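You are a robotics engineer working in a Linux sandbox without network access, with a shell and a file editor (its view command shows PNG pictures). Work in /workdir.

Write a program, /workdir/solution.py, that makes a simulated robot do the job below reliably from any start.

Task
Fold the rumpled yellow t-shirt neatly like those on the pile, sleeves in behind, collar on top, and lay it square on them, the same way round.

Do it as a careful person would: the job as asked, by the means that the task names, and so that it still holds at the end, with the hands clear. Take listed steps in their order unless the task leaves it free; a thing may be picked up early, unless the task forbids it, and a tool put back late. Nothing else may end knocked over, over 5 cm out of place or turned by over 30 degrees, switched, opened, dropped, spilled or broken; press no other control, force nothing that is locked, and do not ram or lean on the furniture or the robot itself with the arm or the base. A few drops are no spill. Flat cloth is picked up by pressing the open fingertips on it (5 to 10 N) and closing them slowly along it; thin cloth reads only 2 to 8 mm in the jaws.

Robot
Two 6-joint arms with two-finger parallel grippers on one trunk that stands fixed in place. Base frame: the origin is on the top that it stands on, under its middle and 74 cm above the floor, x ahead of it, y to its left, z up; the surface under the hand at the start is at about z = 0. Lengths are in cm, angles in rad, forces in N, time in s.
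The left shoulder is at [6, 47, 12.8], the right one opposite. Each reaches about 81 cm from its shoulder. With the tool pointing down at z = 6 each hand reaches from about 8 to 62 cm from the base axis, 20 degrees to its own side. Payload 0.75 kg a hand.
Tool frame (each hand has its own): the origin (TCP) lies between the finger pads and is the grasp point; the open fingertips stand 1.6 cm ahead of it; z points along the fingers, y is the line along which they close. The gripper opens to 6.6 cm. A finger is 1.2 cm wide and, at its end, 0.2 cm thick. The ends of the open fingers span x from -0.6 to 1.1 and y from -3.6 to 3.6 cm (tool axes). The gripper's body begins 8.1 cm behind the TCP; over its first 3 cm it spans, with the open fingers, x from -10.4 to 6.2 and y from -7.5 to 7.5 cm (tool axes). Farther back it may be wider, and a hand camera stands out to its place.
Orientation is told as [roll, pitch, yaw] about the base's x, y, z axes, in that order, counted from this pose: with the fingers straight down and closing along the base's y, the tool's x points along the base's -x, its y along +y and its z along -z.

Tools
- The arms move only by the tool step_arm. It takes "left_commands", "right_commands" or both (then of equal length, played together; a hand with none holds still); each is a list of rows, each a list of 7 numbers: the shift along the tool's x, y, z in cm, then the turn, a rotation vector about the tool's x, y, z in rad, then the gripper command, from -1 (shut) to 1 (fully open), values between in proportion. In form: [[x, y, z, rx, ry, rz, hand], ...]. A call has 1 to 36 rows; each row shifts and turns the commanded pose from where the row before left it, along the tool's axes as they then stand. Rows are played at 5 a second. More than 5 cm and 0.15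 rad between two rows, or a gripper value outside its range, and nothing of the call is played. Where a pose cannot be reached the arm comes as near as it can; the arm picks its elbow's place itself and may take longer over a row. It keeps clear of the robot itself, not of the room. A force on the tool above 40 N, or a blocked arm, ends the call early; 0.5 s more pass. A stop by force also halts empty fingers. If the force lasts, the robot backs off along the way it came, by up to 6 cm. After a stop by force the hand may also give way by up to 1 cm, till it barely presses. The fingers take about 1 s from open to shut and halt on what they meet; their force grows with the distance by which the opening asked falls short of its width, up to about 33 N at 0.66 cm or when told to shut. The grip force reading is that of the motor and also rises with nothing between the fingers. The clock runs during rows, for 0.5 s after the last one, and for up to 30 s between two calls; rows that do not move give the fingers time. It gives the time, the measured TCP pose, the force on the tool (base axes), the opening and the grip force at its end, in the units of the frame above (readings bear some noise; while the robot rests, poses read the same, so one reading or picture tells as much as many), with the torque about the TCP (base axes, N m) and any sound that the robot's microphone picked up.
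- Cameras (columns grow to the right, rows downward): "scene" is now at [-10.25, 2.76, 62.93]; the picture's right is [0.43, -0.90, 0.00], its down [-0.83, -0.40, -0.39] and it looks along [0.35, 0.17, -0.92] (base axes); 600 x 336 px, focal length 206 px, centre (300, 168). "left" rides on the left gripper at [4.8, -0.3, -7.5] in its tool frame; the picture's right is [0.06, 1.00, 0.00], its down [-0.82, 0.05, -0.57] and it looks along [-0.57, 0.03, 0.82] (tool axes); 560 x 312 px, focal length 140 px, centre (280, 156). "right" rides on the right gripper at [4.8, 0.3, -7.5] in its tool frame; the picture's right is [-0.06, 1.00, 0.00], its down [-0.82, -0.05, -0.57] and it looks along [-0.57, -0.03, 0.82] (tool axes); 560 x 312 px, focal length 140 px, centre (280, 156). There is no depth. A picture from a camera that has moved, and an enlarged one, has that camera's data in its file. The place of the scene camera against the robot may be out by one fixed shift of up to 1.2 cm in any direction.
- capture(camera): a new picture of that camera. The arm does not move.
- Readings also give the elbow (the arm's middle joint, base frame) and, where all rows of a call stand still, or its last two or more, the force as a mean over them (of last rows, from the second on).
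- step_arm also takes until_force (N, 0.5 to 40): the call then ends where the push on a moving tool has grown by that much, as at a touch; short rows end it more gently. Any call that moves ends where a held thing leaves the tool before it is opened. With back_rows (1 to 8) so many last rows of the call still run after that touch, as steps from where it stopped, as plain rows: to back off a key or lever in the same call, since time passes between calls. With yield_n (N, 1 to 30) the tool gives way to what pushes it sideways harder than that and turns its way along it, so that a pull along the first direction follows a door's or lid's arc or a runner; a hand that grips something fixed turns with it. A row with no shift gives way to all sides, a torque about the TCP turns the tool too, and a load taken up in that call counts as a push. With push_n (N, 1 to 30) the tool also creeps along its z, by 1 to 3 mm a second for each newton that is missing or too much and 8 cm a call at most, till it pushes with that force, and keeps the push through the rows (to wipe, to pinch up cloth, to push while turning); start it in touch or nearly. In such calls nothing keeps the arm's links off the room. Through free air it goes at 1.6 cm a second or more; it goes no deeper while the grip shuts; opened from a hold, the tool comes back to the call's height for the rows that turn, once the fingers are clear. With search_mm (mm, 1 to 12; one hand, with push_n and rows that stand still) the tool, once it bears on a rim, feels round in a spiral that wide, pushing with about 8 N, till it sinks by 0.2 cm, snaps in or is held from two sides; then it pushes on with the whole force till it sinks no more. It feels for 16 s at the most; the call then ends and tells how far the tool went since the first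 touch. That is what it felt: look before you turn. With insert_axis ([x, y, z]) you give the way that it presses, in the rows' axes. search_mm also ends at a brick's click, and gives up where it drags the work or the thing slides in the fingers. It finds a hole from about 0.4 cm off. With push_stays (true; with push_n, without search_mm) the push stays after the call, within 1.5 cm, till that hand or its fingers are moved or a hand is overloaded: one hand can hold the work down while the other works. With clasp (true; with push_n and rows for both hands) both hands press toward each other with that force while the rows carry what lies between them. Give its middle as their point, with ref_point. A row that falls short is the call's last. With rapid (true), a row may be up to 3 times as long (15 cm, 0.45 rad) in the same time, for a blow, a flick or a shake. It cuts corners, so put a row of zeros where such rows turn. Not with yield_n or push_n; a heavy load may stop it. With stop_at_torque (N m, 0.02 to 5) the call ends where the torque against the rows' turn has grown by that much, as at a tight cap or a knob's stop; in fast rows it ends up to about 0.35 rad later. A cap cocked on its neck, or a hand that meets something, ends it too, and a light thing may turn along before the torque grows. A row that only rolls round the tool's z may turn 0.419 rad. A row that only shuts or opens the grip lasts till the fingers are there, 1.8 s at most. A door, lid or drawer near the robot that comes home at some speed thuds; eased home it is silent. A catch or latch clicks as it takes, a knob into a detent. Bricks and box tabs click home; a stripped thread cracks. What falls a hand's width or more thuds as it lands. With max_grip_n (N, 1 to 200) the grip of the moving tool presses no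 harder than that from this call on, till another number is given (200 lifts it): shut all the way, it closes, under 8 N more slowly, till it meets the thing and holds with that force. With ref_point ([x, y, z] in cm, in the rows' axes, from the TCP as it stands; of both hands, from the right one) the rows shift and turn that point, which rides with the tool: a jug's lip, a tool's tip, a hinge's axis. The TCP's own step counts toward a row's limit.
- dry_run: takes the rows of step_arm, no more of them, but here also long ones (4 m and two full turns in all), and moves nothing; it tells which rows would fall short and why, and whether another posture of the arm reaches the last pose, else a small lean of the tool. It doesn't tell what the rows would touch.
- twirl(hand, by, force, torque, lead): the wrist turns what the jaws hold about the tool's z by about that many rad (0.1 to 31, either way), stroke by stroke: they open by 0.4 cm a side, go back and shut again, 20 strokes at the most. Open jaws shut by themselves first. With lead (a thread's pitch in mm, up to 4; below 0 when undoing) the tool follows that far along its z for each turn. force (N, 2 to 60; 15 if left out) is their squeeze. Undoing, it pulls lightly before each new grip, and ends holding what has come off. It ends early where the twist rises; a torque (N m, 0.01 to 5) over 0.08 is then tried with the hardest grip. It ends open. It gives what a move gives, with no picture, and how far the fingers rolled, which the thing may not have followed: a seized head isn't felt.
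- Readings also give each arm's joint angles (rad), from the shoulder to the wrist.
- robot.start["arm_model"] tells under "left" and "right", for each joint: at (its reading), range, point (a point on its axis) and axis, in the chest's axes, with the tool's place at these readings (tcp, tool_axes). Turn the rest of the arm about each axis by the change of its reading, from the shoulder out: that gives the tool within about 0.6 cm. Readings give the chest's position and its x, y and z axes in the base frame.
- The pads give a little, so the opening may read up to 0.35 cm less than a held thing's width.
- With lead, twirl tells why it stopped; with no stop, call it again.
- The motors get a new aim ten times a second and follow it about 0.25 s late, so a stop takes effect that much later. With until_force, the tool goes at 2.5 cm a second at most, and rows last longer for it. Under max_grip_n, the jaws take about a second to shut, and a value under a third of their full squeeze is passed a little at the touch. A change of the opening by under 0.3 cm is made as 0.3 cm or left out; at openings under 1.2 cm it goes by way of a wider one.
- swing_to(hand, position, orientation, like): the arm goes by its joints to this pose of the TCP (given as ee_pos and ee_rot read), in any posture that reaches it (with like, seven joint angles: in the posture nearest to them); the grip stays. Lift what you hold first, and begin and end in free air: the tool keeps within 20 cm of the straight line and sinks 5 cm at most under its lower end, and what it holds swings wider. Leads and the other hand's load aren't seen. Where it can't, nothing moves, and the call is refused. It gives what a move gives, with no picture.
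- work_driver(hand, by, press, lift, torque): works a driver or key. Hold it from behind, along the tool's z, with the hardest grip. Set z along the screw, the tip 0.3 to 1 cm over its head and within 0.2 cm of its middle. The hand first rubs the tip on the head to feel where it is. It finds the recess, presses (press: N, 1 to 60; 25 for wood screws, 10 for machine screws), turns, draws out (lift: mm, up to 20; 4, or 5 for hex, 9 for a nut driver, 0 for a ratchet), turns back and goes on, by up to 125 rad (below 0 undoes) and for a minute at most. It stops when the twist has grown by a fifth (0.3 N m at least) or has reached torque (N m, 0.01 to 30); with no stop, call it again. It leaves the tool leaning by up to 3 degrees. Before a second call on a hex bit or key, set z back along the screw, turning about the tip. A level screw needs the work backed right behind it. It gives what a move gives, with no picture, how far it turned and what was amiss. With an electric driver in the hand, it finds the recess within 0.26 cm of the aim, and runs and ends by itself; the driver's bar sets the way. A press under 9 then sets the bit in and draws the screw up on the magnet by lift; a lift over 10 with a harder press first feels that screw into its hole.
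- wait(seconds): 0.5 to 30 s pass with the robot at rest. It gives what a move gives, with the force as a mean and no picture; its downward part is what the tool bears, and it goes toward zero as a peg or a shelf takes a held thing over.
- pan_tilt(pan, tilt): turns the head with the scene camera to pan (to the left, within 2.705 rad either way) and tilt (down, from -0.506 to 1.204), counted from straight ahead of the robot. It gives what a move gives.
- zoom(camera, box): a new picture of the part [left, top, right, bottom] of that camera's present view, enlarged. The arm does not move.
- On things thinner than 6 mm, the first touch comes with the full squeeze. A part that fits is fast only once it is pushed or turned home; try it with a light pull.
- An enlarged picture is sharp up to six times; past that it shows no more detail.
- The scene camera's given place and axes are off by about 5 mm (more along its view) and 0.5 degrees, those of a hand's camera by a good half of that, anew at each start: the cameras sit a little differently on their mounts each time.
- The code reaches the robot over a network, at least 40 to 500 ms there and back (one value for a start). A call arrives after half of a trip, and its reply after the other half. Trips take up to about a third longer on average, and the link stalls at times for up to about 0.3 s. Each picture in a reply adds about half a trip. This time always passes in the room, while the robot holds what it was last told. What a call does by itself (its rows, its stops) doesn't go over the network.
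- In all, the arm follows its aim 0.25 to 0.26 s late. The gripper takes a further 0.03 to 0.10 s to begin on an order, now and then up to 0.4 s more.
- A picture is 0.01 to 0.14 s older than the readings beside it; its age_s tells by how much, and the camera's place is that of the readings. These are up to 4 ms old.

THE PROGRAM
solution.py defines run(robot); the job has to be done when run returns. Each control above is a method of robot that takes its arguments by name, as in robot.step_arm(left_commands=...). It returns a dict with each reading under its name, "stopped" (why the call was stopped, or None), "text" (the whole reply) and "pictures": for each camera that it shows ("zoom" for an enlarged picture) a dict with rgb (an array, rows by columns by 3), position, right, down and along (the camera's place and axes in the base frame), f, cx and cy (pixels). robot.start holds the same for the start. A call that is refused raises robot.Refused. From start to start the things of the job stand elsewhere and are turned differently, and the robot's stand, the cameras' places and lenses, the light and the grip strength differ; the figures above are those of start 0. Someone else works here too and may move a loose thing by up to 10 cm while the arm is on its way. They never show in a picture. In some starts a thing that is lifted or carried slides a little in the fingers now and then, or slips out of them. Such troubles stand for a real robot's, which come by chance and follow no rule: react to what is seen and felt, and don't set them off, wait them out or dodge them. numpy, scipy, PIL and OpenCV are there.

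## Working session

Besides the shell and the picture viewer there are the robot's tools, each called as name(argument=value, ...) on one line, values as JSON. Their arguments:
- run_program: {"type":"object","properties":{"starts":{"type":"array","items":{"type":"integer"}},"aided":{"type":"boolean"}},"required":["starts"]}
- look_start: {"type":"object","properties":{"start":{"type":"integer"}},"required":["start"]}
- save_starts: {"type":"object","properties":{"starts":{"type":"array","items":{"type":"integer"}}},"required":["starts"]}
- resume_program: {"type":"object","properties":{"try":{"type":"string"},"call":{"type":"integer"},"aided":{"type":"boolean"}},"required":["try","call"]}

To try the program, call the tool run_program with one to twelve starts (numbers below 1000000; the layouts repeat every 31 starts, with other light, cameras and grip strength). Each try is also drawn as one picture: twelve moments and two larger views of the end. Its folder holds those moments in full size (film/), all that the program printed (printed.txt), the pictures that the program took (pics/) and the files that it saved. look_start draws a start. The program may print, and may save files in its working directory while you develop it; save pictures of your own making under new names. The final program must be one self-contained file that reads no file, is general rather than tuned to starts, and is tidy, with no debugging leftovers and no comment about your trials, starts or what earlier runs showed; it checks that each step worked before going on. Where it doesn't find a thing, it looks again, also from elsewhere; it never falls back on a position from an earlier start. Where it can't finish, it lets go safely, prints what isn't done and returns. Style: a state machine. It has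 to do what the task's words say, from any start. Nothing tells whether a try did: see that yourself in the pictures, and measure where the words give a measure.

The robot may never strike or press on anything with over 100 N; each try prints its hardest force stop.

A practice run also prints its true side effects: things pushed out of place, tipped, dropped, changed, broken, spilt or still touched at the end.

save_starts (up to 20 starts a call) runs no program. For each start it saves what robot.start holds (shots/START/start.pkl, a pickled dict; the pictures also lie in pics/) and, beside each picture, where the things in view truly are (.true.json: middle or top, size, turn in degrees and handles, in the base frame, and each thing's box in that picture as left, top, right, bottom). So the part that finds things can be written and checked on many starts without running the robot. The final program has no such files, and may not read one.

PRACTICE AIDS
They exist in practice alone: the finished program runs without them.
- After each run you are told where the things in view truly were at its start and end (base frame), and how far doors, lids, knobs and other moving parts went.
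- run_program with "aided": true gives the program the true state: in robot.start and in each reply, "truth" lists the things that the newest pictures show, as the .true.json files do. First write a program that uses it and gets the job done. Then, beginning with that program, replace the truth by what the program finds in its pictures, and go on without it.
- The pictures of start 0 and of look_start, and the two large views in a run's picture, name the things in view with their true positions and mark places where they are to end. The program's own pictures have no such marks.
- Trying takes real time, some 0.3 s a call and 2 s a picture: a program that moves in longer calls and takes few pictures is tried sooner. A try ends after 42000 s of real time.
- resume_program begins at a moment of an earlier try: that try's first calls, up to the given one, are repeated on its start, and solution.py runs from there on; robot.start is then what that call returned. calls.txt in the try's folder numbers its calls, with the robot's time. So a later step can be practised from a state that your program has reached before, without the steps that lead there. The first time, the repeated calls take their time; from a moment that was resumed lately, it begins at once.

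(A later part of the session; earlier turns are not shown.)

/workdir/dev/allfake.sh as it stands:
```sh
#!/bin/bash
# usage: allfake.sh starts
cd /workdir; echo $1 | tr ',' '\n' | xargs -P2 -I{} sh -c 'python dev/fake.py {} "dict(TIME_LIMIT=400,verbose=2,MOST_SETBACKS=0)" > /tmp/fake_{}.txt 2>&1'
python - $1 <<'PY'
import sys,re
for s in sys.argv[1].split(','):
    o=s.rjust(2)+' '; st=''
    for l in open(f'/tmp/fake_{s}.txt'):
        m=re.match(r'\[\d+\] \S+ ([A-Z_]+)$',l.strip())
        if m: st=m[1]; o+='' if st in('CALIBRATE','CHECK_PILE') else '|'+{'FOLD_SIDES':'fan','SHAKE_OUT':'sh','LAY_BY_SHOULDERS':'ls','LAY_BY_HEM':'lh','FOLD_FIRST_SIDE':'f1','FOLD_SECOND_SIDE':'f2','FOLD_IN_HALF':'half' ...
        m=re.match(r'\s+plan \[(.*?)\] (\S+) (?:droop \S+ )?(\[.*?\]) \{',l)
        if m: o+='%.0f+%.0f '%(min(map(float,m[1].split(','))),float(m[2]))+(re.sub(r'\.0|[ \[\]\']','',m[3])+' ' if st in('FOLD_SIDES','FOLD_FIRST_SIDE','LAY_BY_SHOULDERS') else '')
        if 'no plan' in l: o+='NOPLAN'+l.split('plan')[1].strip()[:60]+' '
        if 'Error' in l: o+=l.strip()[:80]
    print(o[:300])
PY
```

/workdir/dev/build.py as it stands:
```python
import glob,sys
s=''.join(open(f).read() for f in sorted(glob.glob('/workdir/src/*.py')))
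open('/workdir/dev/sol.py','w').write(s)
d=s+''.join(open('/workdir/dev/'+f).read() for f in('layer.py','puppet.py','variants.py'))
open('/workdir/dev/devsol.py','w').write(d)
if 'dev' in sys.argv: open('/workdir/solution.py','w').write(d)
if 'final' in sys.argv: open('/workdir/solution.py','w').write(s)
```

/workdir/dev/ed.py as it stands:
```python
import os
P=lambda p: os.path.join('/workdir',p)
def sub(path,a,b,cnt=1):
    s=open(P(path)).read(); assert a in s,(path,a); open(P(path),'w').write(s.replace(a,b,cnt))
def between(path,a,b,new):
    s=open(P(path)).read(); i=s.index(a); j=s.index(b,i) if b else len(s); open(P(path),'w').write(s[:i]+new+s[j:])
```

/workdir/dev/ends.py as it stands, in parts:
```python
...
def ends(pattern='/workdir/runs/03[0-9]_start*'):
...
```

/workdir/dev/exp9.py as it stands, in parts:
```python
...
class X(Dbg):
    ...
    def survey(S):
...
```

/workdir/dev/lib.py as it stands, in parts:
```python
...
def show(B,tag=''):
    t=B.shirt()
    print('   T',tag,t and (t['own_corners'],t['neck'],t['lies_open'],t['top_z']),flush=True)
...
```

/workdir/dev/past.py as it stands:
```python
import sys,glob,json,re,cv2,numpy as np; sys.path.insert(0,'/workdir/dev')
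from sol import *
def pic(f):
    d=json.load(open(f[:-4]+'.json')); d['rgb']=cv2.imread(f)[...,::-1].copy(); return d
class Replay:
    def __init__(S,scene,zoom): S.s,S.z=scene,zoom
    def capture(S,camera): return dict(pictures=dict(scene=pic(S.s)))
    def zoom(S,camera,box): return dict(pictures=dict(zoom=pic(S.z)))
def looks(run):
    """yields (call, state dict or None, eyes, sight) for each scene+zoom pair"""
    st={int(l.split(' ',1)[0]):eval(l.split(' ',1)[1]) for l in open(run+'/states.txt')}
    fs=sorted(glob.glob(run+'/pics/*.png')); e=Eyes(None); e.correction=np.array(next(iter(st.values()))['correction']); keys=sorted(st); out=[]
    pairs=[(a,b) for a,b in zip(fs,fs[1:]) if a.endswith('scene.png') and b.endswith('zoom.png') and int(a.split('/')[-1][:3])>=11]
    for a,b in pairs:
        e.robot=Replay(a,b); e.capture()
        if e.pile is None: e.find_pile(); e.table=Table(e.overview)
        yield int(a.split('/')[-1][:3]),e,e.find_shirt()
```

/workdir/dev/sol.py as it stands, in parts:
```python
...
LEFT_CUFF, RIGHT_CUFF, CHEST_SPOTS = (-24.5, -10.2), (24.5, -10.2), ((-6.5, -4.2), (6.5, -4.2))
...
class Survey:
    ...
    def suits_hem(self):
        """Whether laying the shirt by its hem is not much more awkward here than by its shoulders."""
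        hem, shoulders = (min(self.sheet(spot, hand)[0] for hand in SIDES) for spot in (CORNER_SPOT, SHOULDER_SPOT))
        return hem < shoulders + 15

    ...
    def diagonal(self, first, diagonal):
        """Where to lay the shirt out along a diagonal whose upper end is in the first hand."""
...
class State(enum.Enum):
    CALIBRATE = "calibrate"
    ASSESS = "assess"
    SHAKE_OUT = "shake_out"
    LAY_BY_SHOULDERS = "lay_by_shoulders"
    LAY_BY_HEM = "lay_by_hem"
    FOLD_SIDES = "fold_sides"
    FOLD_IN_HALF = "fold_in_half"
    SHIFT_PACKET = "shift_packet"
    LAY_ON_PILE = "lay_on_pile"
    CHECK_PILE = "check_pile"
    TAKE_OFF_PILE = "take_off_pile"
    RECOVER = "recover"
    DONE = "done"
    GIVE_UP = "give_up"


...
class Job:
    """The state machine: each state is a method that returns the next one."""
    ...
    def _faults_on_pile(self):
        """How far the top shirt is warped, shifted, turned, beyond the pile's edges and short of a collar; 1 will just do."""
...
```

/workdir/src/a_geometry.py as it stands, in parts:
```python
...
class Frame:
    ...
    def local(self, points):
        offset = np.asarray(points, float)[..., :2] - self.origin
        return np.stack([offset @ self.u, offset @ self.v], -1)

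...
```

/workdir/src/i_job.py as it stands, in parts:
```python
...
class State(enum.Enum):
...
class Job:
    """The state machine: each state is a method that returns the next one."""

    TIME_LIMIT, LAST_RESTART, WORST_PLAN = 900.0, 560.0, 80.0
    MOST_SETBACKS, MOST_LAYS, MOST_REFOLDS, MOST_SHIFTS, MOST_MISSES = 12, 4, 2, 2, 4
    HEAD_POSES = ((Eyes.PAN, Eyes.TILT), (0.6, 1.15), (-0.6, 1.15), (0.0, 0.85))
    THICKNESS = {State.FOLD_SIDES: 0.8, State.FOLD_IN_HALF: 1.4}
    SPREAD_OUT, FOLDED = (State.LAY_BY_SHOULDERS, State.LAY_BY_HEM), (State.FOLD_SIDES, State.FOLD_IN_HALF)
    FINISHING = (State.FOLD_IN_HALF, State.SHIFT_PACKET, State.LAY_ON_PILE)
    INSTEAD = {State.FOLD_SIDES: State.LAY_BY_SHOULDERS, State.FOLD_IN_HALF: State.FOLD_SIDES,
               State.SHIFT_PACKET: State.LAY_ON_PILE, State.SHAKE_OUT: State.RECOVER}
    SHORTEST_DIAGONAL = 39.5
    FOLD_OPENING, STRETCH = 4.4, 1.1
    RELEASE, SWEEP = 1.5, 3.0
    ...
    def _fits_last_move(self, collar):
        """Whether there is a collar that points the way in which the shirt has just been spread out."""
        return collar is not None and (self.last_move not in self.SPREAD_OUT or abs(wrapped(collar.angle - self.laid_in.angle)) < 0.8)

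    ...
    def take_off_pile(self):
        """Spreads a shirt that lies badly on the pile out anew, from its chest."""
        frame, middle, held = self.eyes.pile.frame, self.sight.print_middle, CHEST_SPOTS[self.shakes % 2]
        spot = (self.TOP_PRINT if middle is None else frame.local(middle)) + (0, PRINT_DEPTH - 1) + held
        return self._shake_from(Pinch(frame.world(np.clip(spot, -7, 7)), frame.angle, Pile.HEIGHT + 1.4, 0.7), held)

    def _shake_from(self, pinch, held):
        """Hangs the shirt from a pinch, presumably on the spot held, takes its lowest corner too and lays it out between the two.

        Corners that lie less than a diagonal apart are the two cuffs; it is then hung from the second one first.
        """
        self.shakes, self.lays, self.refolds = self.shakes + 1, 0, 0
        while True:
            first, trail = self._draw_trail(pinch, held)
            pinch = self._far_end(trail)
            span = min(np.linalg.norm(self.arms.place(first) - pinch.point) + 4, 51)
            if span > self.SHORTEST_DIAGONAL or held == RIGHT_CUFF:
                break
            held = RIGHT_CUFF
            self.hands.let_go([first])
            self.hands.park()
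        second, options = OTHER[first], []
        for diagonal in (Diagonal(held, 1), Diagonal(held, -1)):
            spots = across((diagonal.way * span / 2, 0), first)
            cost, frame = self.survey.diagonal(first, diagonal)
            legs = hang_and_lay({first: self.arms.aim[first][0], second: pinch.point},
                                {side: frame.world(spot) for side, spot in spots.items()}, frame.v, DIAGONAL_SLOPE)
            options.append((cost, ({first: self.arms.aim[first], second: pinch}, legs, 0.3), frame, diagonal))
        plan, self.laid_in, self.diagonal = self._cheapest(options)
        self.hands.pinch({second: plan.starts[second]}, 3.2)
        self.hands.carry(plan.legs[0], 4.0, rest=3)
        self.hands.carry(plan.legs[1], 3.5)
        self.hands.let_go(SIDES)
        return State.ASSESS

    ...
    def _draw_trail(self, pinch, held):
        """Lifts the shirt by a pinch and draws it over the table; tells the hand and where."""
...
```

```bash
cd /workdir; cat > /tmp/e2.py <<'EOF'
import sys; sys.path.insert(0,'/workdir/dev')
from ed import *
J='src/i_job.py'
between(J,'        if self.collar is None:\n            return State.LAY_BY_HEM','    def _fits_last_move(','''        return State.LAY_BY_HEM if self.collar is None or self.hem is not None and self._hem_is_next() else State.LAY_BY_SHOULDERS

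    def _hem_is_next(self):
        """Whether to go on by the hem where both ends of the shirt show."""
        if self.last_move is State.SHAKE_OUT:
            in_fold = self.laid_in.local(self.collar.origin)[1] > -7
            return self.diagonal.shows_hem or in_fold and self.survey.suits_hem()
        return self.last_move is State.LAY_BY_SHOULDERS and self.survey.suits_hem()

''')
EOF
python /tmp/e2.py; python dev/build.py; sed -i 's/dict(TIME_LIMIT=400,verbose=2,MOST_SETBACKS=0)/dict(TIME_LIMIT=600,LAST_RESTART=500,verbose=2,MOST_SETBACKS=1,reject=1)/; s/o\[:300\]/o[:420]/' dev/allfake.sh; time bash dev/allfake.sh 0,1,2,3,4,5,7,8,9,10,11,12,13,14,15,16,17,19,21,23,24,25,26,27,28,29,30 | sed -E 's/\(\(?[-0-9,]+\),[-0-9]+\)//g; s/[-0-9]+,,(left|right)//g; s/  +/ /g'
```

```text
 0 |sh 30+3 20+1 |ls 20+4 (35,22,150) |fan 16+12 -1,(33,20,15),right |half 0+5 |sh 24+0 23+1 |lh 22+2 |fan 16+12 -1,(33,20,15),right |half 0+5 |shift 2+3 |pile 0+11 |DONE 
 1 |sh 55+1 57+0 56+1 |ls 44+3 (26,-15,-120) |fan 13+0 1,(16,-15,-112),left |half 0+5 |sh 59+2 50+1 |lh 44+14 |RECOVER |lh 82+12 |fan 13+1 1,(16,-15,-112),left |half 0+5 |pile 0+16 |DONE 
 2 |sh 11+0 10+0 |ls 8+1 (37,14,0) |fan 4+3 1,(35,15,7),right |half 0+2 |sh 7+0 7+0 |lh 7+2 |fan 4+7 -1,(35,14,7),right |half 0+2 |pile 0+10 |DONE 
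 3 |sh 30+1 29+0 28+2 |ls 23+3 (30,-15,-128) |fan 5+1 1,(18,-15,-120),left |half 0+5 |sh 34+0 34+0 |lh 22+3 |fan 5+1 1,(18,-15,-120),left |half 0+5 |pile 0+20 |DONE 
 4 |sh 12+0 12+0 |ls 9+2 (37,14,0) |fan 5+3 1,(35,15,7),right |half 0+2 |sh 8+0 7+1 |lh 7+2 |fan 5+5 -1,(35,16,15),right |half 0+3 |pile 0+16 |DONE 
 5 |sh 8+0 8+0 |ls 6+1 (37,12,0) |fan 3+2 1,(33,15,22),right |half 0+2 |sh 4+0 4+0 |lh 4+2 |fan 2+3 -1,(33,14,22),right |half 0+2 |pile 0+11 |DONE 
 7 |sh 4+0 4+1 |ls 4+2 (37,4,-30) |fan 2+1 1,(33,-0,-45),left |half 0+2 |sh 3+0 3+0 |lh 3+2 |fan 2+4 -1,(34,-1,-45),left |half 0+2 |pile 0+21 |DONE 
 8 |sh 8+0 8+0 |ls 6+1 (37,8,0) |fan 3+4 -1,(33,14,22),right |half 0+3 |sh 4+0 4+0 |lh 4+2 |fan 2+2 -1,(33,14,22),right |half 0+3 |pile 0+17 |DONE 
 9 |sh 6+0 6+0 |ls 5+1 (37,8,7) |fan 2+2 -1,(33,12,22),right |half 0+2 |sh 4+0 3+1 |lh 3+2 |fan 3+6 -1,(33,12,22),right |half 0+2 |pile 0+10 |DONE 
10 |sh 84+1 86+7 78+2 |ls 70+2 (28,-18,-135) |fan 48+1 1,(20,-19,-120),left |half 0+5 |sh 93+1 93+0 |lh 80+7 |fan 48+1 1,(20,-19,-120),left |half 0+5 |shift 10+2 |shift 4+2 |pile 0+12 |DONE 
11 |sh 16+0 16+1 |ls 13+2 (37,16,0) |fan 6+3 1,(33,19,15),right |half 0+2 |sh 8+0 8+1 |lh 8+2 |fan 5+6 -1,(33,18,15),right |half 0+3 |pile 0+14 |DONE 
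12 |sh 7+0 7+1 |ls 4+1 (37,8,0) |fan 2+4 -1,(33,10,15),right |half 0+2 |sh 4+0 4+0 |lh 3+2 |fan 2+4 -1,(33,10,15),right |half 0+2 |pile 0+19 |DONE 
13 |sh 3+0 3+1 |ls 3+1 (37,2,0) |fan 2+2 -1,(33,12,22),right |half 0+2 |sh 2+0 2+1 |lh 2+1 |fan 2+4 -1,(33,12,22),right |half 0+2 |pile 0+18 |DONE 
14 |sh 8+0 7+0 |ls 5+1 (37,8,7) |fan 2+2 -1,(33,12,22),right |half 0+2 |sh 4+0 4+1 |lh 3+2 |fan 3+6 -1,(33,12,22),right |half 0+2 |pile 0+12 |DONE 
15 |sh 4+0 4+0 |ls 3+1 (37,6,0) |fan 2+3 -1,(33,12,22),right |half 0+3 |sh 3+0 3+0 |lh 3+2 |fan 2+3 -1,(33,12,22),right |half 0+3 |pile 0+12 |DONE 
16 |sh 3+0 3+1 |ls 2+1 (37,2,0) |fan 2+2 -1,(33,10,15),right |half 0+2 |sh 3+0 3+1 |lh 2+1 |fan 2+4 -1,(33,10,15),right |half 0+2 |pile 0+35 |DONE 
17 |sh 4+0 4+1 |ls 3+1 (37,4,0) |fan 2+2 -1,(33,10,15),right |half 0+2 |sh 3+0 3+1 |lh 3+1 |fan 2+3 -1,(33,10,15),right |half 0+2 |pile 0+37 |DONE 
19 |sh 5+0 5+1 |ls 5+2 (32,4,-45) |fan 2+1 1,(33,-2,-53),left |half 0+2 |sh 4+1 3+0 |lh 3+2 |fan 2+2 1,(33,-2,-53),left |half 0+2 |pile 0+16 |DONE 
21 |sh 10+0 9+1 |ls 7+2 (31,12,150) |fan 4+3 -1,(31,16,30),right |half 0+4 |sh 7+0 7+0 |lh 6+2 |fan 4+2 -1,(31,16,30),right |half 0+4 |pile 0+11 |DONE 
23 |sh 193+1 192+0 214+1 |ls 176+4 (17,-22,-7) |fan 122+16 -1,(15,-17,172),right |half 0+7 |sh 166+0 164+8 |RECOVER |sh 193+0 192+0 214+1 |ls 176+4 (17,-22,-7) |fan 122+16 -1,(15,-17,172),right |half 0+7 |pile 0+11 |DONE 
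24 |sh 4+0 4+0 |ls 4+1 (37,6,0) |fan 2+3 -1,(33,12,22),right |half 0+2 |sh 3+0 3+0 |lh 3+2 |fan 2+3 -1,(33,12,22),right |half 0+2 |pile 0+12 |DONE 
25 |sh 7+0 7+0 |ls 6+1 (35,12,0) |fan 2+2 1,(33,13,22),right |half 0+2 |sh 5+0 5+1 |lh 4+2 |fan 3+8 -1,(33,12,22),right |half 0+2 |pile 0+10 |DONE 
26 |sh 6+0 6+1 |ls 5+2 (35,4,-38) |fan 2+1 1,(33,-0,-45),left |half 0+2 |sh 4+1 4+1 |lh 4+2 |fan 2+2 -1,(34,-3,-45),left |half 0+2 |pile 0+15 |DONE 
27 |sh 5+0 4+0 |ls 4+1 (37,6,0) |fan 2+3 -1,(33,10,15),right |half 0+3 |sh 3+0 3+0 |lh 3+2 |fan 2+3 -1,(33,10,15),right |half 0+3 |pile 0+13 |DONE 
28 |sh 16+0 16+1 |ls 12+2 (37,16,0) |fan 5+2 1,(33,17,15),right |half 0+2 |sh 9+0 9+1 |lh 9+2 |fan 5+6 -1,(33,16,15),right |half 0+3 |pile 0+15 |DONE 
29 |sh 4+0 3+1 |ls 3+2 (33,2,-38) |fan 2+1 1,(33,-2,-45),left |half 0+3 |sh 3+0 2+0 |lh 2+2 |fan 2+1 1,(33,-2,-45),left |half 0+3 |pile 0+15 |DONE 
30 |sh 11+0 11+1 |ls 8+1 (33,16,7) |fan 4+2 1,(33,17,22),right |half 0+4 |sh 7+0 7+0 |lh 6+2 |fan 4+3 -1,(33,16,22),right |half 0+4 |pile 0+18 |DONE 
real	3m46.006s
user	7m11.243s
sys	0m6.482s
```

```bash
cd /workdir; for s in 13 16 17 12 7 3; do grep -A4 'LAY_ON_PILE$' /tmp/fake_$s.txt | grep plan | cut -c1-220; done; grep -B4 -A2 SETBACK /tmp/fake_1.txt /tmp/fake_23.txt | cut -c1-260; cat > /tmp/en.py <<'EOF'
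import sys; sys.path.insert(0,'/workdir/dev')
from ends import *
import time
for name,e,s in ends('/workdir/runs/03[12]_start*'):
    if s is None or s.print_middle is None: continue
    j=Job.__new__(Job); j.eyes=e; j.sight=s; t=time.time(); f=j._faults_on_pile(); print(name,np.round(f,2),'OK' if max(f)<1 else 'no','%.1fs'%(time.time()-t))
EOF
python /tmp/en.py
```

```text
   plan [0.0, 6.0, 10.0, 20.0] 18.0 droop 0.65 [16.71022367169295] {'l': ['sw0/0', '41/-30/-6', '59/-30/-6', '68/-15/-12'], 'r': ['sw-12/0', '41/-30/-6', '41/-15/-0', '32/-0/-6']} 3.4s
   plan [0.0, 6.0, 10.0, 20.0] 35.0 droop 0.34 [14.5] {'l': ['sw0/28', '41/-15/-6', '86/0/6', '50/0/-6'], 'r': ['sw0/0', '41/-15/-6', '41/-15/-6', '32/-0/-6']} 6.2s
   plan [0.0, 6.0, 10.0, 20.0] 37.0 droop 0.34 [14.5] {'l': ['sw0/28', '41/-15/-6', '68/15/12', '41/-0/0'], 'r': ['sw0/0', '41/-15/-6', '41/-15/-12', '32/-0/-6']} 5.3s
   plan [0.0, 6.0, 10.0, 20.0] 18.6 droop 0.65 [16.610195623235782] {'l': ['sw0/15', '41/-30/-6', '86/-15/0', '41/0/-6'], 'r': ['sw0/0', '41/-30/-6', '41/-30/-6', '32/-0/-6']} 3.5s
   plan [0.0, 6.0, 10.0, 20.0] 20.9 droop 0.65 [16.544504894957228] {'l': ['sw0/15', '50/-30/-6', '86/-30/0', '41/-0/-6'], 'r': ['sw-12/0', '41/-30/-6', '32/-45/-6', '32/0/-6']} 10.9s
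   plan [0.0, 6.0, 10.0, 20.0] 20.3 droop 0.65 [16.606375463882287] {'l': ['sw0/0', '50/-30/-0', '32/-45/-12', '32/-0/-12'], 'r': ['sw12/0', '32/-30/-6', '50/-30/0', '41/-0/-6']} 5.3s
/tmp/fake_1.txt-   plan [43.9, 168.2] 14.3 [([26.0, -13.0], -128)] {'l': [(-68, 35), (2, 96), (-28, 12)], 'r': [(2, 15), (113, 24), (102, 24)]} 0.3s
/tmp/fake_1.txt-     press l r=67 tilt=35 z2.9 F1>z-0.7 F1>z-1.7 F1>z-2.7 F1>z-3.7 F1>z-4.7 F1 e[-0.1  0.4] W1.20>z-1.9 F1 e[-0.1  0.4] W1.20 12s
/tmp/fake_1.txt-     press r r=34 tilt=15 z2.9 F0>z-0.0 F0>z-0.6 F0>z-1.2 F0>z-1.7 F0>z-2.3 F0 e[ 0.1 -0.4] W1.20>z0.5 F0 e[ 0.1 -0.4] W1.20 12s
/tmp/fake_1.txt-     costs [0. 0. 0. 0. 0. 9. 9.]
/tmp/fake_1.txt:   SETBACK [153] 243s/9 l [  4.1 -20.1  42.1] w1.20 q[ 0.  -0.   1.4 -0.   1.8 -0. ] | r [ 19.7 -40.2  42.1] w1.20 q[ 0.2 -0.2  1.6 -0.   1.8  0.2]
/tmp/fake_1.txt-lay_by_hem: a hand fell short of its pose
/tmp/fake_1.txt-[153] 243s/9 RECOVER
--
/tmp/fake_23.txt-     press r r=39 tilt=20 z3.7 F0>z0.7 F0>z-0.1 F0>z-0.8 F0>z-1.5 F0>z-2.3 F0 e[-0.2 -0.4] W1.20>z0.5 F0 e[-0.2 -0.4] W1.20 11s
/tmp/fake_23.txt-   far end [47.4] [128] 199s/6
/tmp/fake_23.txt-   plan [164.4, 200.7] 8.2 [([13.0, -21.0], -15), Diagonal(held=(6.5, -4.2), way=1)] {'r': [(42, 12), (27, 12), (27, 12)], 'l': [(-74, 15), (-100, 24), (-100, 24)]} 0.2s
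/tmp/fake_23.txt-     press l r=59 tilt=15 z2.9 F-0>z-0.5 F-0>z-1.5 F-0>z-2.5 F-0>z-3.5 F-0>z-4.5 F-0 e[-0.   0.4] W1.20>z-1.7 F-0 e[-0.   0.4] W1.20 14s
/tmp/fake_23.txt:   SETBACK [139] 218s/7 l [ 7.9  7.3 31.1] w1.20 q[ 0.  -0.1  1.7  0.   1.5 -0. ] | r [  6.9 -39.4  30.1] w1.20 q[ 0.4 -0.4  1.6  0.   1.9  0.4]
/tmp/fake_23.txt-shake_out: a hand fell short of its pose
/tmp/fake_23.txt-[139] 218s/7 RECOVER
031_106 [0.73 0.06 1.04 0.71 0.62 0.98] no 0.1s
031_109 [0.57 1.1  1.48 0.11 1.53 1.73] no 0.1s
031_112 [0.41 0.5  0.34 0.42 0.25 0.2 ] OK 0.1s
031_123 [0.5  1.22 0.14 0.29 0.25 0.82] no 0.1s
031_93 [0.4  0.05 0.02 0.1  0.11 0.72] OK 0.1s
031_95 [0.43 0.91 0.25 0.06 0.83 0.23] OK 0.1s
031_97 [0.41 0.11 0.16 0.67 0.43 0.2 ] OK 0.1s
032_125 [0.72 0.48 0.22 0.52 0.54 0.  ] OK 0.1s
032_127 [0.79 0.59 0.25 0.94 1.2  0.05] no 0.1s
032_137 [0.56 1.36 0.11 0.88 0.87 0.83] no 0.1s
032_139 [0.44 0.48 0.09 0.06 0.3  0.35] OK 0.1s
032_140 [0.56 0.07 0.75 0.13 0.3  1.13] no 0.1s
032_154 [0.58 0.65 0.61 0.37 0.19 0.  ] OK 0.1s
```

```bash
cd /workdir; cat > /tmp/e3.py <<'EOF'
import sys; sys.path.insert(0,'/workdir/dev')
from ed import *
J='src/i_job.py'
sub(J,'''        while True:
            first, trail = self._draw_trail(pinch, held)''','''        for count in range(1, self.MOST_TRAILS + 1):
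            first, trail = self._draw_trail(pinch, held)''')
sub(J,'if span > self.SHORTEST_DIAGONAL or held == RIGHT_CUFF:','if span > self.SHORTEST_DIAGONAL or count == self.MOST_TRAILS:')
sub(J,'''    MOST_SETBACKS, MOST_LAYS, MOST_REFOLDS, MOST_SHIFTS, MOST_MISSES = 12, 4, 2, 2, 4
''','''    MOST_SETBACKS, MOST_TRAILS, MOST_LAYS, MOST_REFOLDS, MOST_SHIFTS, MOST_MISSES = 12, 3, 4, 2, 2, 4
''')
EOF
python /tmp/e3.py; cat > dev/variants.py <<'EOF'


BASE = dict(air=0, verbose=1, TIME_LIMIT=345, LAST_RESTART=260, MOST_SETBACKS=4)
VAR = {162: dict(reject=1), 160: dict(reject=1), 176: dict(reject=1), 167: dict(takeoff=1)}
EOF
python dev/build.py; python dev/fake.py 1 "dict(TIME_LIMIT=600,LAST_RESTART=500,verbose=2)" 2>&1 | tail -3; python dev/fake.py 12 "dict(TIME_LIMIT=600,LAST_RESTART=500,verbose=2)" 2>&1 | tail -2
cat > /tmp/to.py <<'EOF'
import sys; sys.path.insert(0,'/workdir/dev')
from ends import *
for name,e,s in ends('/workdir/runs/032_start1[345]*'):
    if s is None: continue
    j=Job.__new__(Job); j.eyes=e; j.sight=s; j.shakes=1
    j._shake_from=lambda p,h: print(name,e.pile.frame.local(p.point).round(1),p.point[2],h)
    j.take_off_pile()
EOF
python /tmp/to.py; python dev/build.py dev; cp -r src old/src033; python -m pyflakes solution.py 2>/dev/null | head; wc solution.py
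```

```text
[151] 232s/7 CHECK_PILE
[152] 235s/8 DONE
The shirt lies folded on the pile.
[132] 204s/9 DONE
The shirt lies folded on the pile.
032_134 [6.5 6.5] 7.6 (6.5, -4.2)
032_137 [4.3 6.2] 7.6 (6.5, -4.2)
032_139 [7.  6.3] 7.6 (6.5, -4.2)
032_140 [6.5 5.3] 7.6 (6.5, -4.2)
032_154 [7.  5.1] 7.6 (6.5, -4.2)
  2458  16260 137796 solution.py
```

run_program(starts=[171,172,168,156,165,167,162,160,176,155,175,177], aided=true)

```text
start 171: the program ran to its end; ended at 398 s after 247 calls; force stops 0; side effects: none; picture: runs/033_start171/film.png
truly, at the start (base frame, cm): yellow t-shirt middle [16.3, 6.2, 2.6], its own corners (two of the hem, then the upper outer ends) [[17.9, 5.2, 0.1], [15.6, 11.5, 0.1], [14.1, 15.4, 0.5], [21.5, -2.2, 0.1]], the middle of its top edge [18.3, 17.5, 0.1], 24% lying open; folded yellow t-shirt middle [29.3, -32.1, 5.2], turned -109.0 degrees; folded yellow t-shirt middle [29.8, -32.0, 3.1], turned -108.0 degrees; folded yellow t-shirt middle [29.1, -32.2, 1.0], turned -111.0 degrees; lunch box lid middle [52.7, 56.9, 6.7], turned to -0.0 degrees (shut 0.0, open 105.0); lunch box middle [53.0, 57.0, 2.2], turned -78.0 degrees; water bottle middle [53.0, -85.0, 10.7], turned -78.0 degrees
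truly, at the end (base frame, cm): yellow t-shirt middle [28.5, -30.8, 8.2], its own corners (two of the hem, then the upper outer ends) [[34.3, -32.6, 6.9], [33.0, -36.0, 6.4], [34.8, -29.6, 8.3], [32.7, -35.9, 9.6]], the middle of its top edge [37.0, -34.0, 6.4], 24% lying open; folded yellow t-shirt middle [29.3, -32.1, 5.2], turned -109.0 degrees; folded yellow t-shirt middle [29.8, -32.0, 3.1], turned -108.0 degrees; lunch box lid middle [52.7, 56.9, 6.7], turned to -0.0 degrees (shut 0.0, open 105.0); folded yellow t-shirt middle [29.1, -32.2, 1.0], turned -111.0 degrees; lunch box middle [53.0, 57.0, 2.2], turned -78.0 degrees
truly, parts that move: lunch box lid turns from 0 (shut) to 105 (open) degrees: -0 at the start, -0 to -0 on the way, -0 at the end

start 172: the program ran to its end; ended at 364 s after 219 calls; force stops 0; side effects: none; picture: runs/033_start172/film.png
truly, at the start (base frame, cm): yellow t-shirt middle [21.6, 4.9, 2.6], its own corners (two of the hem, then the upper outer ends) [[23.4, 4.5, 0.1], [19.2, 9.7, 0.1], [16.5, 13.0, 0.5], [29.1, -1.4, 0.1]], the middle of its top edge [19.9, 16.3, 0.1], 24% lying open; folded yellow t-shirt middle [28.7, -29.3, 5.2], turned -120.0 degrees; folded yellow t-shirt middle [29.2, -28.7, 3.1], turned -118.0 degrees; folded yellow t-shirt middle [28.4, -29.0, 1.0], turned -121.0 degrees; lunch box lid middle [52.7, 51.9, 6.7], turned to -0.0 degrees (shut 0.0, open 105.0); lunch box middle [53.0, 52.0, 2.2], turned -78.0 degrees
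truly, at the end (base frame, cm): yellow t-shirt middle [32.1, 2.8, 0.7], its own corners (two of the hem, then the upper outer ends) [[12.1, 16.6, 1.8], [10.1, -8.8, 0.2], [37.4, -12.6, 0.1], [46.7, 14.2, 1.1]], the middle of its top edge [50.9, 2.6, 0.4], 82% lying open; folded yellow t-shirt middle [28.7, -29.3, 5.2], turned -120.0 degrees; lunch box lid middle [52.7, 51.9, 6.7], turned to -0.0 degrees (shut 0.0, open 105.0); folded yellow t-shirt middle [29.2, -28.7, 3.1], turned -118.0 degrees; folded yellow t-shirt middle [28.4, -29.0, 1.0], turned -121.0 degrees; lunch box middle [53.0, 52.0, 2.2], turned -78.0 degrees
truly, parts that move: lunch box lid turns from 0 (shut) to 105 (open) degrees: -0 at the start, -0 to -0 on the way, -0 at the end

start 168: the program ran to its end; ended at 216 s after 123 calls; force stops 0; side effects: none; picture: runs/033_start168/film.png
truly, at the start (base frame, cm): yellow t-shirt middle [24.5, 3.7, 2.6], its own corners (two of the hem, then the upper outer ends) [[25.9, 2.4, 0.1], [25.1, 9.0, 0.1], [24.5, 13.2, 0.5], [27.6, -5.6, 0.1]], the middle of its top edge [29.1, 14.3, 0.1], 24% lying open; folded yellow t-shirt middle [28.6, -32.8, 5.2], turned -57.0 degrees; folded yellow t-shirt middle [28.7, -32.5, 3.1], turned -56.0 degrees; folded yellow t-shirt middle [28.6, -33.4, 1.0], turned -59.0 degrees; lunch box lid middle [52.7, 51.9, 6.7], turned to -0.0 degrees (shut 0.0, open 105.0); lunch box middle [53.0, 52.0, 2.2], turned -78.0 degrees
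truly, at the end (base frame, cm): yellow t-shirt middle [27.7, -31.7, 7.7], its own corners (two of the hem, then the upper outer ends) [[31.7, -24.3, 6.9], [35.8, -28.1, 7.2], [29.7, -24.5, 7.9], [34.8, -33.2, 8.8]], the middle of its top edge [38.2, -27.2, 6.4], 27% lying open; folded yellow t-shirt middle [28.6, -32.8, 5.2], turned -57.0 degrees; folded yellow t-shirt middle [28.7, -32.5, 3.1], turned -56.0 degrees; lunch box lid middle [52.7, 51.9, 6.7], turned to -0.0 degrees (shut 0.0, open 105.0); folded yellow t-shirt middle [28.6, -33.4, 1.0], turned -59.0 degrees; lunch box middle [53.0, 52.0, 2.2], turned -78.0 degrees
truly, parts that move: lunch box lid turns from 0 (shut) to 105 (open) degrees: -0 at the start, -0 to -0 on the way, -0 at the end

start 156: the program ran to its end; ended at 253 s after 164 calls; force stops 0; side effects: none; picture: runs/033_start156/film.png
truly, at the start (base frame, cm): yellow t-shirt middle [17.4, -13.9, 2.6], its own corners (two of the hem, then the upper outer ends) [[15.5, -13.8, 0.1], [20.5, -18.2, 0.1], [23.7, -21.0, 0.5], [8.9, -8.9, 0.1]], the middle of its top edge [21.0, -24.8, 0.1], 24% lying open; folded yellow t-shirt middle [11.1, 22.4, 5.2], turned 106.0 degrees
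truly, at the end (base frame, cm): yellow t-shirt middle [11.9, 22.0, 7.8], its own corners (two of the hem, then the upper outer ends) [[6.2, 17.3, 7.0], [4.8, 21.5, 6.9], [7.9, 14.3, 8.7], [4.6, 24.5, 7.3]], the middle of its top edge [1.7, 16.5, 6.4], 26% lying open; folded yellow t-shirt middle [11.1, 22.4, 5.2], turned 106.0 degrees; folded yellow t-shirt middle [10.7, 21.6, 3.1], turned 107.0 degrees; folded yellow t-shirt middle [11.0, 22.1, 1.0], turned 104.0 degrees
truly, parts that move: lunch box lid turns from 0 (shut) to 105 (open) degrees: -0 at the start, -0 to -0 on the way, -0 at the end

start 165: the program ran to its end; ended at 358 s after 173 calls; force stops 0; side effects: none; picture: runs/033_start165/film.png
truly, at the start (base frame, cm): yellow t-shirt middle [17.9, -22.4, 2.6], its own corners (two of the hem, then the upper outer ends) [[16.0, -22.4, 0.1], [21.1, -26.7, 0.1], [24.3, -29.4, 0.5], [9.3, -17.6, 0.1]], the middle of its top edge [21.7, -33.3, 0.1], 24% lying open; folded yellow t-shirt middle [20.1, 16.7, 5.2], turned 116.0 degrees; folded yellow t-shirt middle [19.9, 16.5, 3.1], turned 117.0 degrees
truly, at the end (base frame, cm): yellow t-shirt middle [18.9, -19.9, 0.5], its own corners (two of the hem, then the upper outer ends) [[9.5, 5.3, 1.1], [-6.8, -18.4, 0.2], [18.8, -36.9, 0.1], [34.1, -12.2, 0.1]], the middle of its top edge [34.9, -31.1, 0.2], 88% lying open; folded yellow t-shirt middle [19.4, 17.0, 5.2], turned 116.0 degrees; folded yellow t-shirt middle [19.1, 16.6, 3.1], turned 118.0 degrees; folded yellow t-shirt middle [19.8, 17.5, 1.0], turned 115.0 degrees; blue paint bottle middle [32.0, 83.5, 2.4], turned 30.0 degrees; green paint bottle middle [23.5, 83.5, 2.4], turned 110.0 degrees

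start 167: the program ran to its end; ended at 439 s after 269 calls; force stops 0; side effects: none; picture: runs/033_start167/film.png
truly, at the start (base frame, cm): yellow t-shirt middle [17.2, 20.6, 2.6], its own corners (two of the hem, then the upper outer ends) [[18.6, 19.3, 0.1], [17.7, 26.0, 0.1], [17.1, 30.1, 0.5], [20.4, 11.3, 0.1]], the middle of its top edge [21.7, 31.2, 0.1], 24% lying open; folded yellow t-shirt middle [30.0, -26.0, 5.2], turned -102.0 degrees; folded yellow t-shirt middle [30.6, -26.3, 3.1], turned -101.0 degrees; folded yellow t-shirt middle [29.9, -26.6, 1.0], turned -104.0 degrees; water bottle middle [53.0, -80.0, 10.7], turned -78.0 degrees; lunch box lid middle [52.7, 61.9, 6.7], turned to -0.0 degrees (shut 0.0, open 105.0)
truly, at the end (base frame, cm): yellow t-shirt middle [29.9, -25.9, 8.2], its own corners (two of the hem, then the upper outer ends) [[36.6, -25.2, 6.5], [35.4, -31.0, 6.4], [35.6, -22.5, 8.6], [35.0, -31.6, 9.8]], the middle of its top edge [39.8, -28.7, 6.4], 23% lying open; folded yellow t-shirt middle [30.0, -25.9, 5.2], turned -102.0 degrees; folded yellow t-shirt middle [30.6, -26.3, 3.1], turned -101.0 degrees; lunch box lid middle [52.7, 61.9, 6.7], turned to -0.0 degrees (shut 0.0, open 105.0); folded yellow t-shirt middle [29.9, -26.6, 1.0], turned -104.0 degrees; lunch box middle [53.0, 62.0, 2.2], turned -78.0 degrees; lid middle [53.0, -80.0, 21.0], turned -78.0 degrees; water bottle middle [53.0, -80.0, 10.7], turned -78.0 degrees
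truly, parts that move: lunch box lid turns from 0 (shut) to 105 (open) degrees: -0 at the start, -0 to -0 on the way, -0 at the end

start 162: the program ran to its end; ended at 376 s after 177 calls; force stops 0; side effects: none; picture: runs/033_start162/film.png
truly, at the start (base frame, cm): yellow t-shirt middle [12.4, 14.7, 2.6], its own corners (two of the hem, then the upper outer ends) [[14.2, 14.4, 0.1], [9.9, 19.5, 0.1], [7.2, 22.7, 0.5], [20.1, 8.6, 0.1]], the middle of its top edge [10.4, 26.1, 0.1], 24% lying open; water bottle middle [48.0, -75.0, 10.7], turned -78.0 degrees; folded yellow t-shirt middle [10.9, -20.9, 5.2], turned -122.0 degrees; lunch box lid middle [47.7, 66.9, 6.7], turned to -0.0 degrees (shut 0.0, open 105.0); folded yellow t-shirt middle [11.4, -20.3, 3.1], turned -121.0 degrees; folded yellow t-shirt middle [10.6, -20.6, 1.0], turned -124.0 degrees
truly, at the end (base frame, cm): yellow t-shirt middle [35.9, 2.8, 0.4], its own corners (two of the hem, then the upper outer ends) [[24.9, 27.5, 1.4], [8.8, 1.8, 1.5], [35.0, -16.6, 0.1], [52.1, 12.0, 0.1]], the middle of its top edge [52.7, -7.0, 0.2], 92% lying open; lunch box lid middle [47.7, 66.9, 6.7], turned to -0.0 degrees (shut 0.0, open 105.0); lunch box middle [48.0, 67.0, 2.2], turned -78.0 degrees; water bottle middle [48.0, -75.0, 10.7], turned -78.0 degrees; folded yellow t-shirt middle [10.9, -20.9, 5.2], turned -122.0 degrees; folded yellow t-shirt middle [11.4, -20.3, 3.1], turned -121.0 degrees; folded yellow t-shirt middle [10.6, -20.6, 1.0], turned -124.0 degrees
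truly, parts that move: lunch box lid turns from 0 (shut) to 105 (open) degrees: -0 at the start, -0 to -0 on the way, -0 at the end

start 160: the program ran to its end; ended at 465 s after 260 calls; force stops 0; side effects: none; picture: runs/033_start160/film.png
truly, at the start (base frame, cm): yellow t-shirt middle [13.0, 19.6, 2.6], its own corners (two of the hem, then the upper outer ends) [[14.5, 18.4, 0.1], [13.2, 25.0, 0.1], [12.4, 29.1, 0.5], [16.8, 10.5, 0.1]], the middle of its top edge [16.9, 30.5, 0.1], 24% lying open; water bottle middle [53.0, -75.0, 10.7], turned -78.0 degrees; folded yellow t-shirt middle [22.7, -22.1, 5.2], turned -58.0 degrees; folded yellow t-shirt middle [22.8, -21.8, 3.1], turned -56.0 degrees; folded yellow t-shirt middle [22.7, -22.6, 1.0], turned -59.0 degrees; lunch box lid middle [52.7, 66.9, 6.7], turned to -0.0 degrees (shut 0.0, open 105.0)
truly, at the end (base frame, cm): yellow t-shirt middle [21.9, -21.1, 7.6], its own corners (two of the hem, then the upper outer ends) [[25.2, -12.6, 7.5], [29.5, -22.2, 6.4], [26.4, -15.3, 7.4], [29.3, -20.9, 8.4]], the middle of its top edge [31.7, -15.4, 6.2], 29% lying open; lunch box lid middle [52.7, 66.9, 6.7], turned to -0.0 degrees (shut 0.0, open 105.0); folded yellow t-shirt middle [21.8, -21.4, 5.2], turned -63.0 degrees; folded yellow t-shirt middle [22.0, -21.2, 3.1], turned -61.0 degrees; folded yellow t-shirt middle [21.9, -22.0, 1.0], turned -64.0 degrees; lunch box middle [53.0, 67.0, 2.2], turned -78.0 degrees; water bottle middle [53.0, -75.0, 10.7], turned -78.0 degrees
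truly, parts that move: lunch box lid turns from 0 (shut) to 105 (open) degrees: -0 at the start, -0 to -0 on the way, -0 at the end

start 176: the program ran to its end; ended at 423 s after 252 calls; force stops 0; side effects: none; picture: runs/033_start176/film.png
truly, at the start (base frame, cm): yellow t-shirt middle [2.4, 16.9, 2.6], its own corners (two of the hem, then the upper outer ends) [[4.3, 16.5, 0.1], [0.1, 21.7, 0.1], [-2.5, 25.0, 0.5], [10.0, 10.5, 0.1]], the middle of its top edge [0.8, 28.3, 0.1], 24% lying open; water bottle middle [43.0, -75.0, 10.7], turned -78.0 degrees; lunch box lid middle [42.7, 66.9, 6.7], turned to -0.0 degrees (shut 0.0, open 105.0); folded yellow t-shirt middle [10.8, -20.8, 5.2], turned -74.0 degrees; folded yellow t-shirt middle [11.2, -20.1, 3.1], turned -73.0 degrees; folded yellow t-shirt middle [10.9, -20.6, 1.0], turned -75.0 degrees; lunch box middle [43.0, 67.0, 2.2], turned -78.0 degrees
truly, at the end (base frame, cm): yellow t-shirt middle [10.1, -19.9, 7.7], its own corners (two of the hem, then the upper outer ends) [[16.0, -12.7, 7.3], [18.9, -19.4, 6.4], [14.1, -13.1, 7.5], [15.2, -24.8, 8.9]], the middle of its top edge [20.8, -18.0, 6.4], 25% lying open; lunch box lid middle [42.7, 66.9, 6.7], turned to -0.0 degrees (shut 0.0, open 105.0); lid middle [43.0, -75.0, 21.0], turned -78.0 degrees; lunch box middle [43.0, 67.0, 2.2], turned -78.0 degrees; water bottle middle [43.0, -75.0, 10.7], turned -78.0 degrees; folded yellow t-shirt middle [10.4, -20.4, 5.2], turned -77.0 degrees; folded yellow t-shirt middle [11.1, -19.8, 3.1], turned -74.0 degrees; folded yellow t-shirt middle [10.8, -20.3, 1.0], turned -77.0 degrees
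truly, parts that move: lunch box lid turns from 0 (shut) to 105 (open) degrees: -0 at the start, -0 to -0 on the way, -0 at the end

start 155: the program ran to its end; ended at 252 s after 154 calls; force stops 0; side effects: none; picture: runs/033_start155/film.png
truly, at the start (base frame, cm): yellow t-shirt middle [21.8, 18.7, 2.6], its own corners (two of the hem, then the upper outer ends) [[23.5, 18.0, 0.1], [20.5, 23.9, 0.1], [18.6, 27.7, 0.5], [27.9, 11.0, 0.1]], the middle of its top edge [22.5, 30.2, 0.1], 24% lying open; water bottle middle [53.0, -75.0, 10.7], turned -78.0 degrees; lunch box lid middle [52.7, 66.9, 6.7], turned to -0.0 degrees (shut 0.0, open 105.0); lunch box middle [53.0, 67.0, 2.2], turned -78.0 degrees; folded yellow t-shirt middle [23.4, -9.1, 5.2], turned -91.0 degrees; folded yellow t-shirt middle [24.1, -8.6, 3.1], turned -89.0 degrees
truly, at the end (base frame, cm): yellow t-shirt middle [22.5, -9.4, 7.9], its own corners (two of the hem, then the upper outer ends) [[29.8, -0.7, 7.7], [29.6, -11.7, 7.7], [31.1, -6.7, 7.4], [25.2, -14.6, 9.1]], the middle of its top edge [32.6, -10.4, 6.5], 25% lying open; lunch box lid middle [52.7, 66.9, 6.7], turned to -0.0 degrees (shut 0.0, open 105.0); lid middle [53.0, -75.0, 21.0], turned -78.0 degrees; lunch box middle [53.0, 67.0, 2.2], turned -78.0 degrees; water bottle middle [53.0, -75.0, 10.7], turned -78.0 degrees; folded yellow t-shirt middle [23.4, -9.1, 5.2], turned -90.0 degrees
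truly, parts that move: lunch box lid turns from 0 (shut) to 105 (open) degrees: -0 at the start, -0 to -0 on the way, -0 at the end

start 175: the program ran to its end; ended at 303 s after 158 calls; force stops 0; side effects: none; picture: runs/033_start175/film.png
truly, at the start (base frame, cm): yellow t-shirt middle [18.8, 11.4, 2.6], its own corners (two of the hem, then the upper outer ends) [[20.5, 10.5, 0.1], [17.9, 16.7, 0.1], [16.2, 20.5, 0.5], [24.4, 3.3, 0.1]], the middle of its top edge [20.3, 22.8, 0.1], 24% lying open; folded yellow t-shirt middle [26.3, -25.1, 5.2], turned -115.0 degrees; folded yellow t-shirt middle [26.8, -24.6, 3.1], turned -114.0 degrees; folded yellow t-shirt middle [26.0, -24.8, 1.0], turned -117.0 degrees; lunch box lid middle [52.7, 51.9, 6.7], turned to -0.0 degrees (shut 0.0, open 105.0)
truly, at the end (base frame, cm): yellow t-shirt middle [25.6, -24.3, 8.1], its own corners (two of the hem, then the upper outer ends) [[32.0, -26.6, 6.4], [30.4, -28.0, 6.6], [31.9, -19.6, 9.1], [28.8, -30.0, 7.2]], the middle of its top edge [35.8, -27.4, 7.0], 24% lying open; lunch box lid middle [52.7, 51.9, 6.7], turned to -0.0 degrees (shut 0.0, open 105.0); folded yellow t-shirt middle [26.3, -25.1, 5.2], turned -115.0 degrees; lunch box middle [53.0, 52.0, 2.2], turned -78.0 degrees; folded yellow t-shirt middle [26.8, -24.6, 3.1], turned -114.0 degrees; folded yellow t-shirt middle [26.0, -24.8, 1.0], turned -117.0 degrees
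truly, parts that move: lunch box lid turns from 0 (shut) to 105 (open) degrees: -0 at the start, -0 to -0 on the way, -0 at the end

start 177: the program ran to its end; ended at 389 s after 204 calls; force stops 0; side effects: none; picture: runs/033_start177/film.png
truly, at the start (base frame, cm): yellow t-shirt middle [15.9, 11.1, 2.6], its own corners (two of the hem, then the upper outer ends) [[17.4, 9.9, 0.1], [15.7, 16.4, 0.1], [14.5, 20.5, 0.5], [20.3, 2.2, 0.1]], the middle of its top edge [18.9, 22.1, 0.1], 24% lying open; folded yellow t-shirt middle [18.1, -24.2, 5.2], turned -108.0 degrees; folded yellow t-shirt middle [18.6, -24.2, 3.1], turned -107.0 degrees; lunch box lid middle [47.7, 56.9, 6.7], turned to -0.0 degrees (shut 0.0, open 105.0); folded yellow t-shirt middle [17.9, -24.4, 1.0], turned -109.0 degrees; lunch box middle [48.0, 57.0, 2.2], turned -78.0 degrees; water bottle middle [48.0, -85.0, 10.7], turned -78.0 degrees
truly, at the end (base frame, cm): yellow t-shirt middle [43.0, 8.2, 1.0], its own corners (two of the hem, then the upper outer ends) [[41.0, 0.0, 0.2], [40.6, -16.9, 1.1], [19.6, 3.6, 0.7], [60.9, 25.1, 0.2]], the middle of its top edge [36.4, 23.8, 0.2], 63% lying open; lunch box lid middle [47.7, 56.9, 6.7], turned to -0.0 degrees (shut 0.0, open 105.0); lunch box middle [48.0, 57.0, 2.2], turned -78.0 degrees; folded yellow t-shirt middle [18.1, -24.2, 5.2], turned -108.0 degrees; folded yellow t-shirt middle [18.6, -24.2, 3.1], turned -107.0 degrees; folded yellow t-shirt middle [17.9, -24.4, 1.0], turned -109.0 degrees; lid middle [48.0, -85.0, 21.0], turned -78.0 degrees; water bottle middle [48.0, -85.0, 10.7], turned -78.0 degrees
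truly, parts that move: lunch box lid turns from 0 (shut) to 105 (open) degrees: -0 at the start, -0 to -0 on the way, -0 at the end
```

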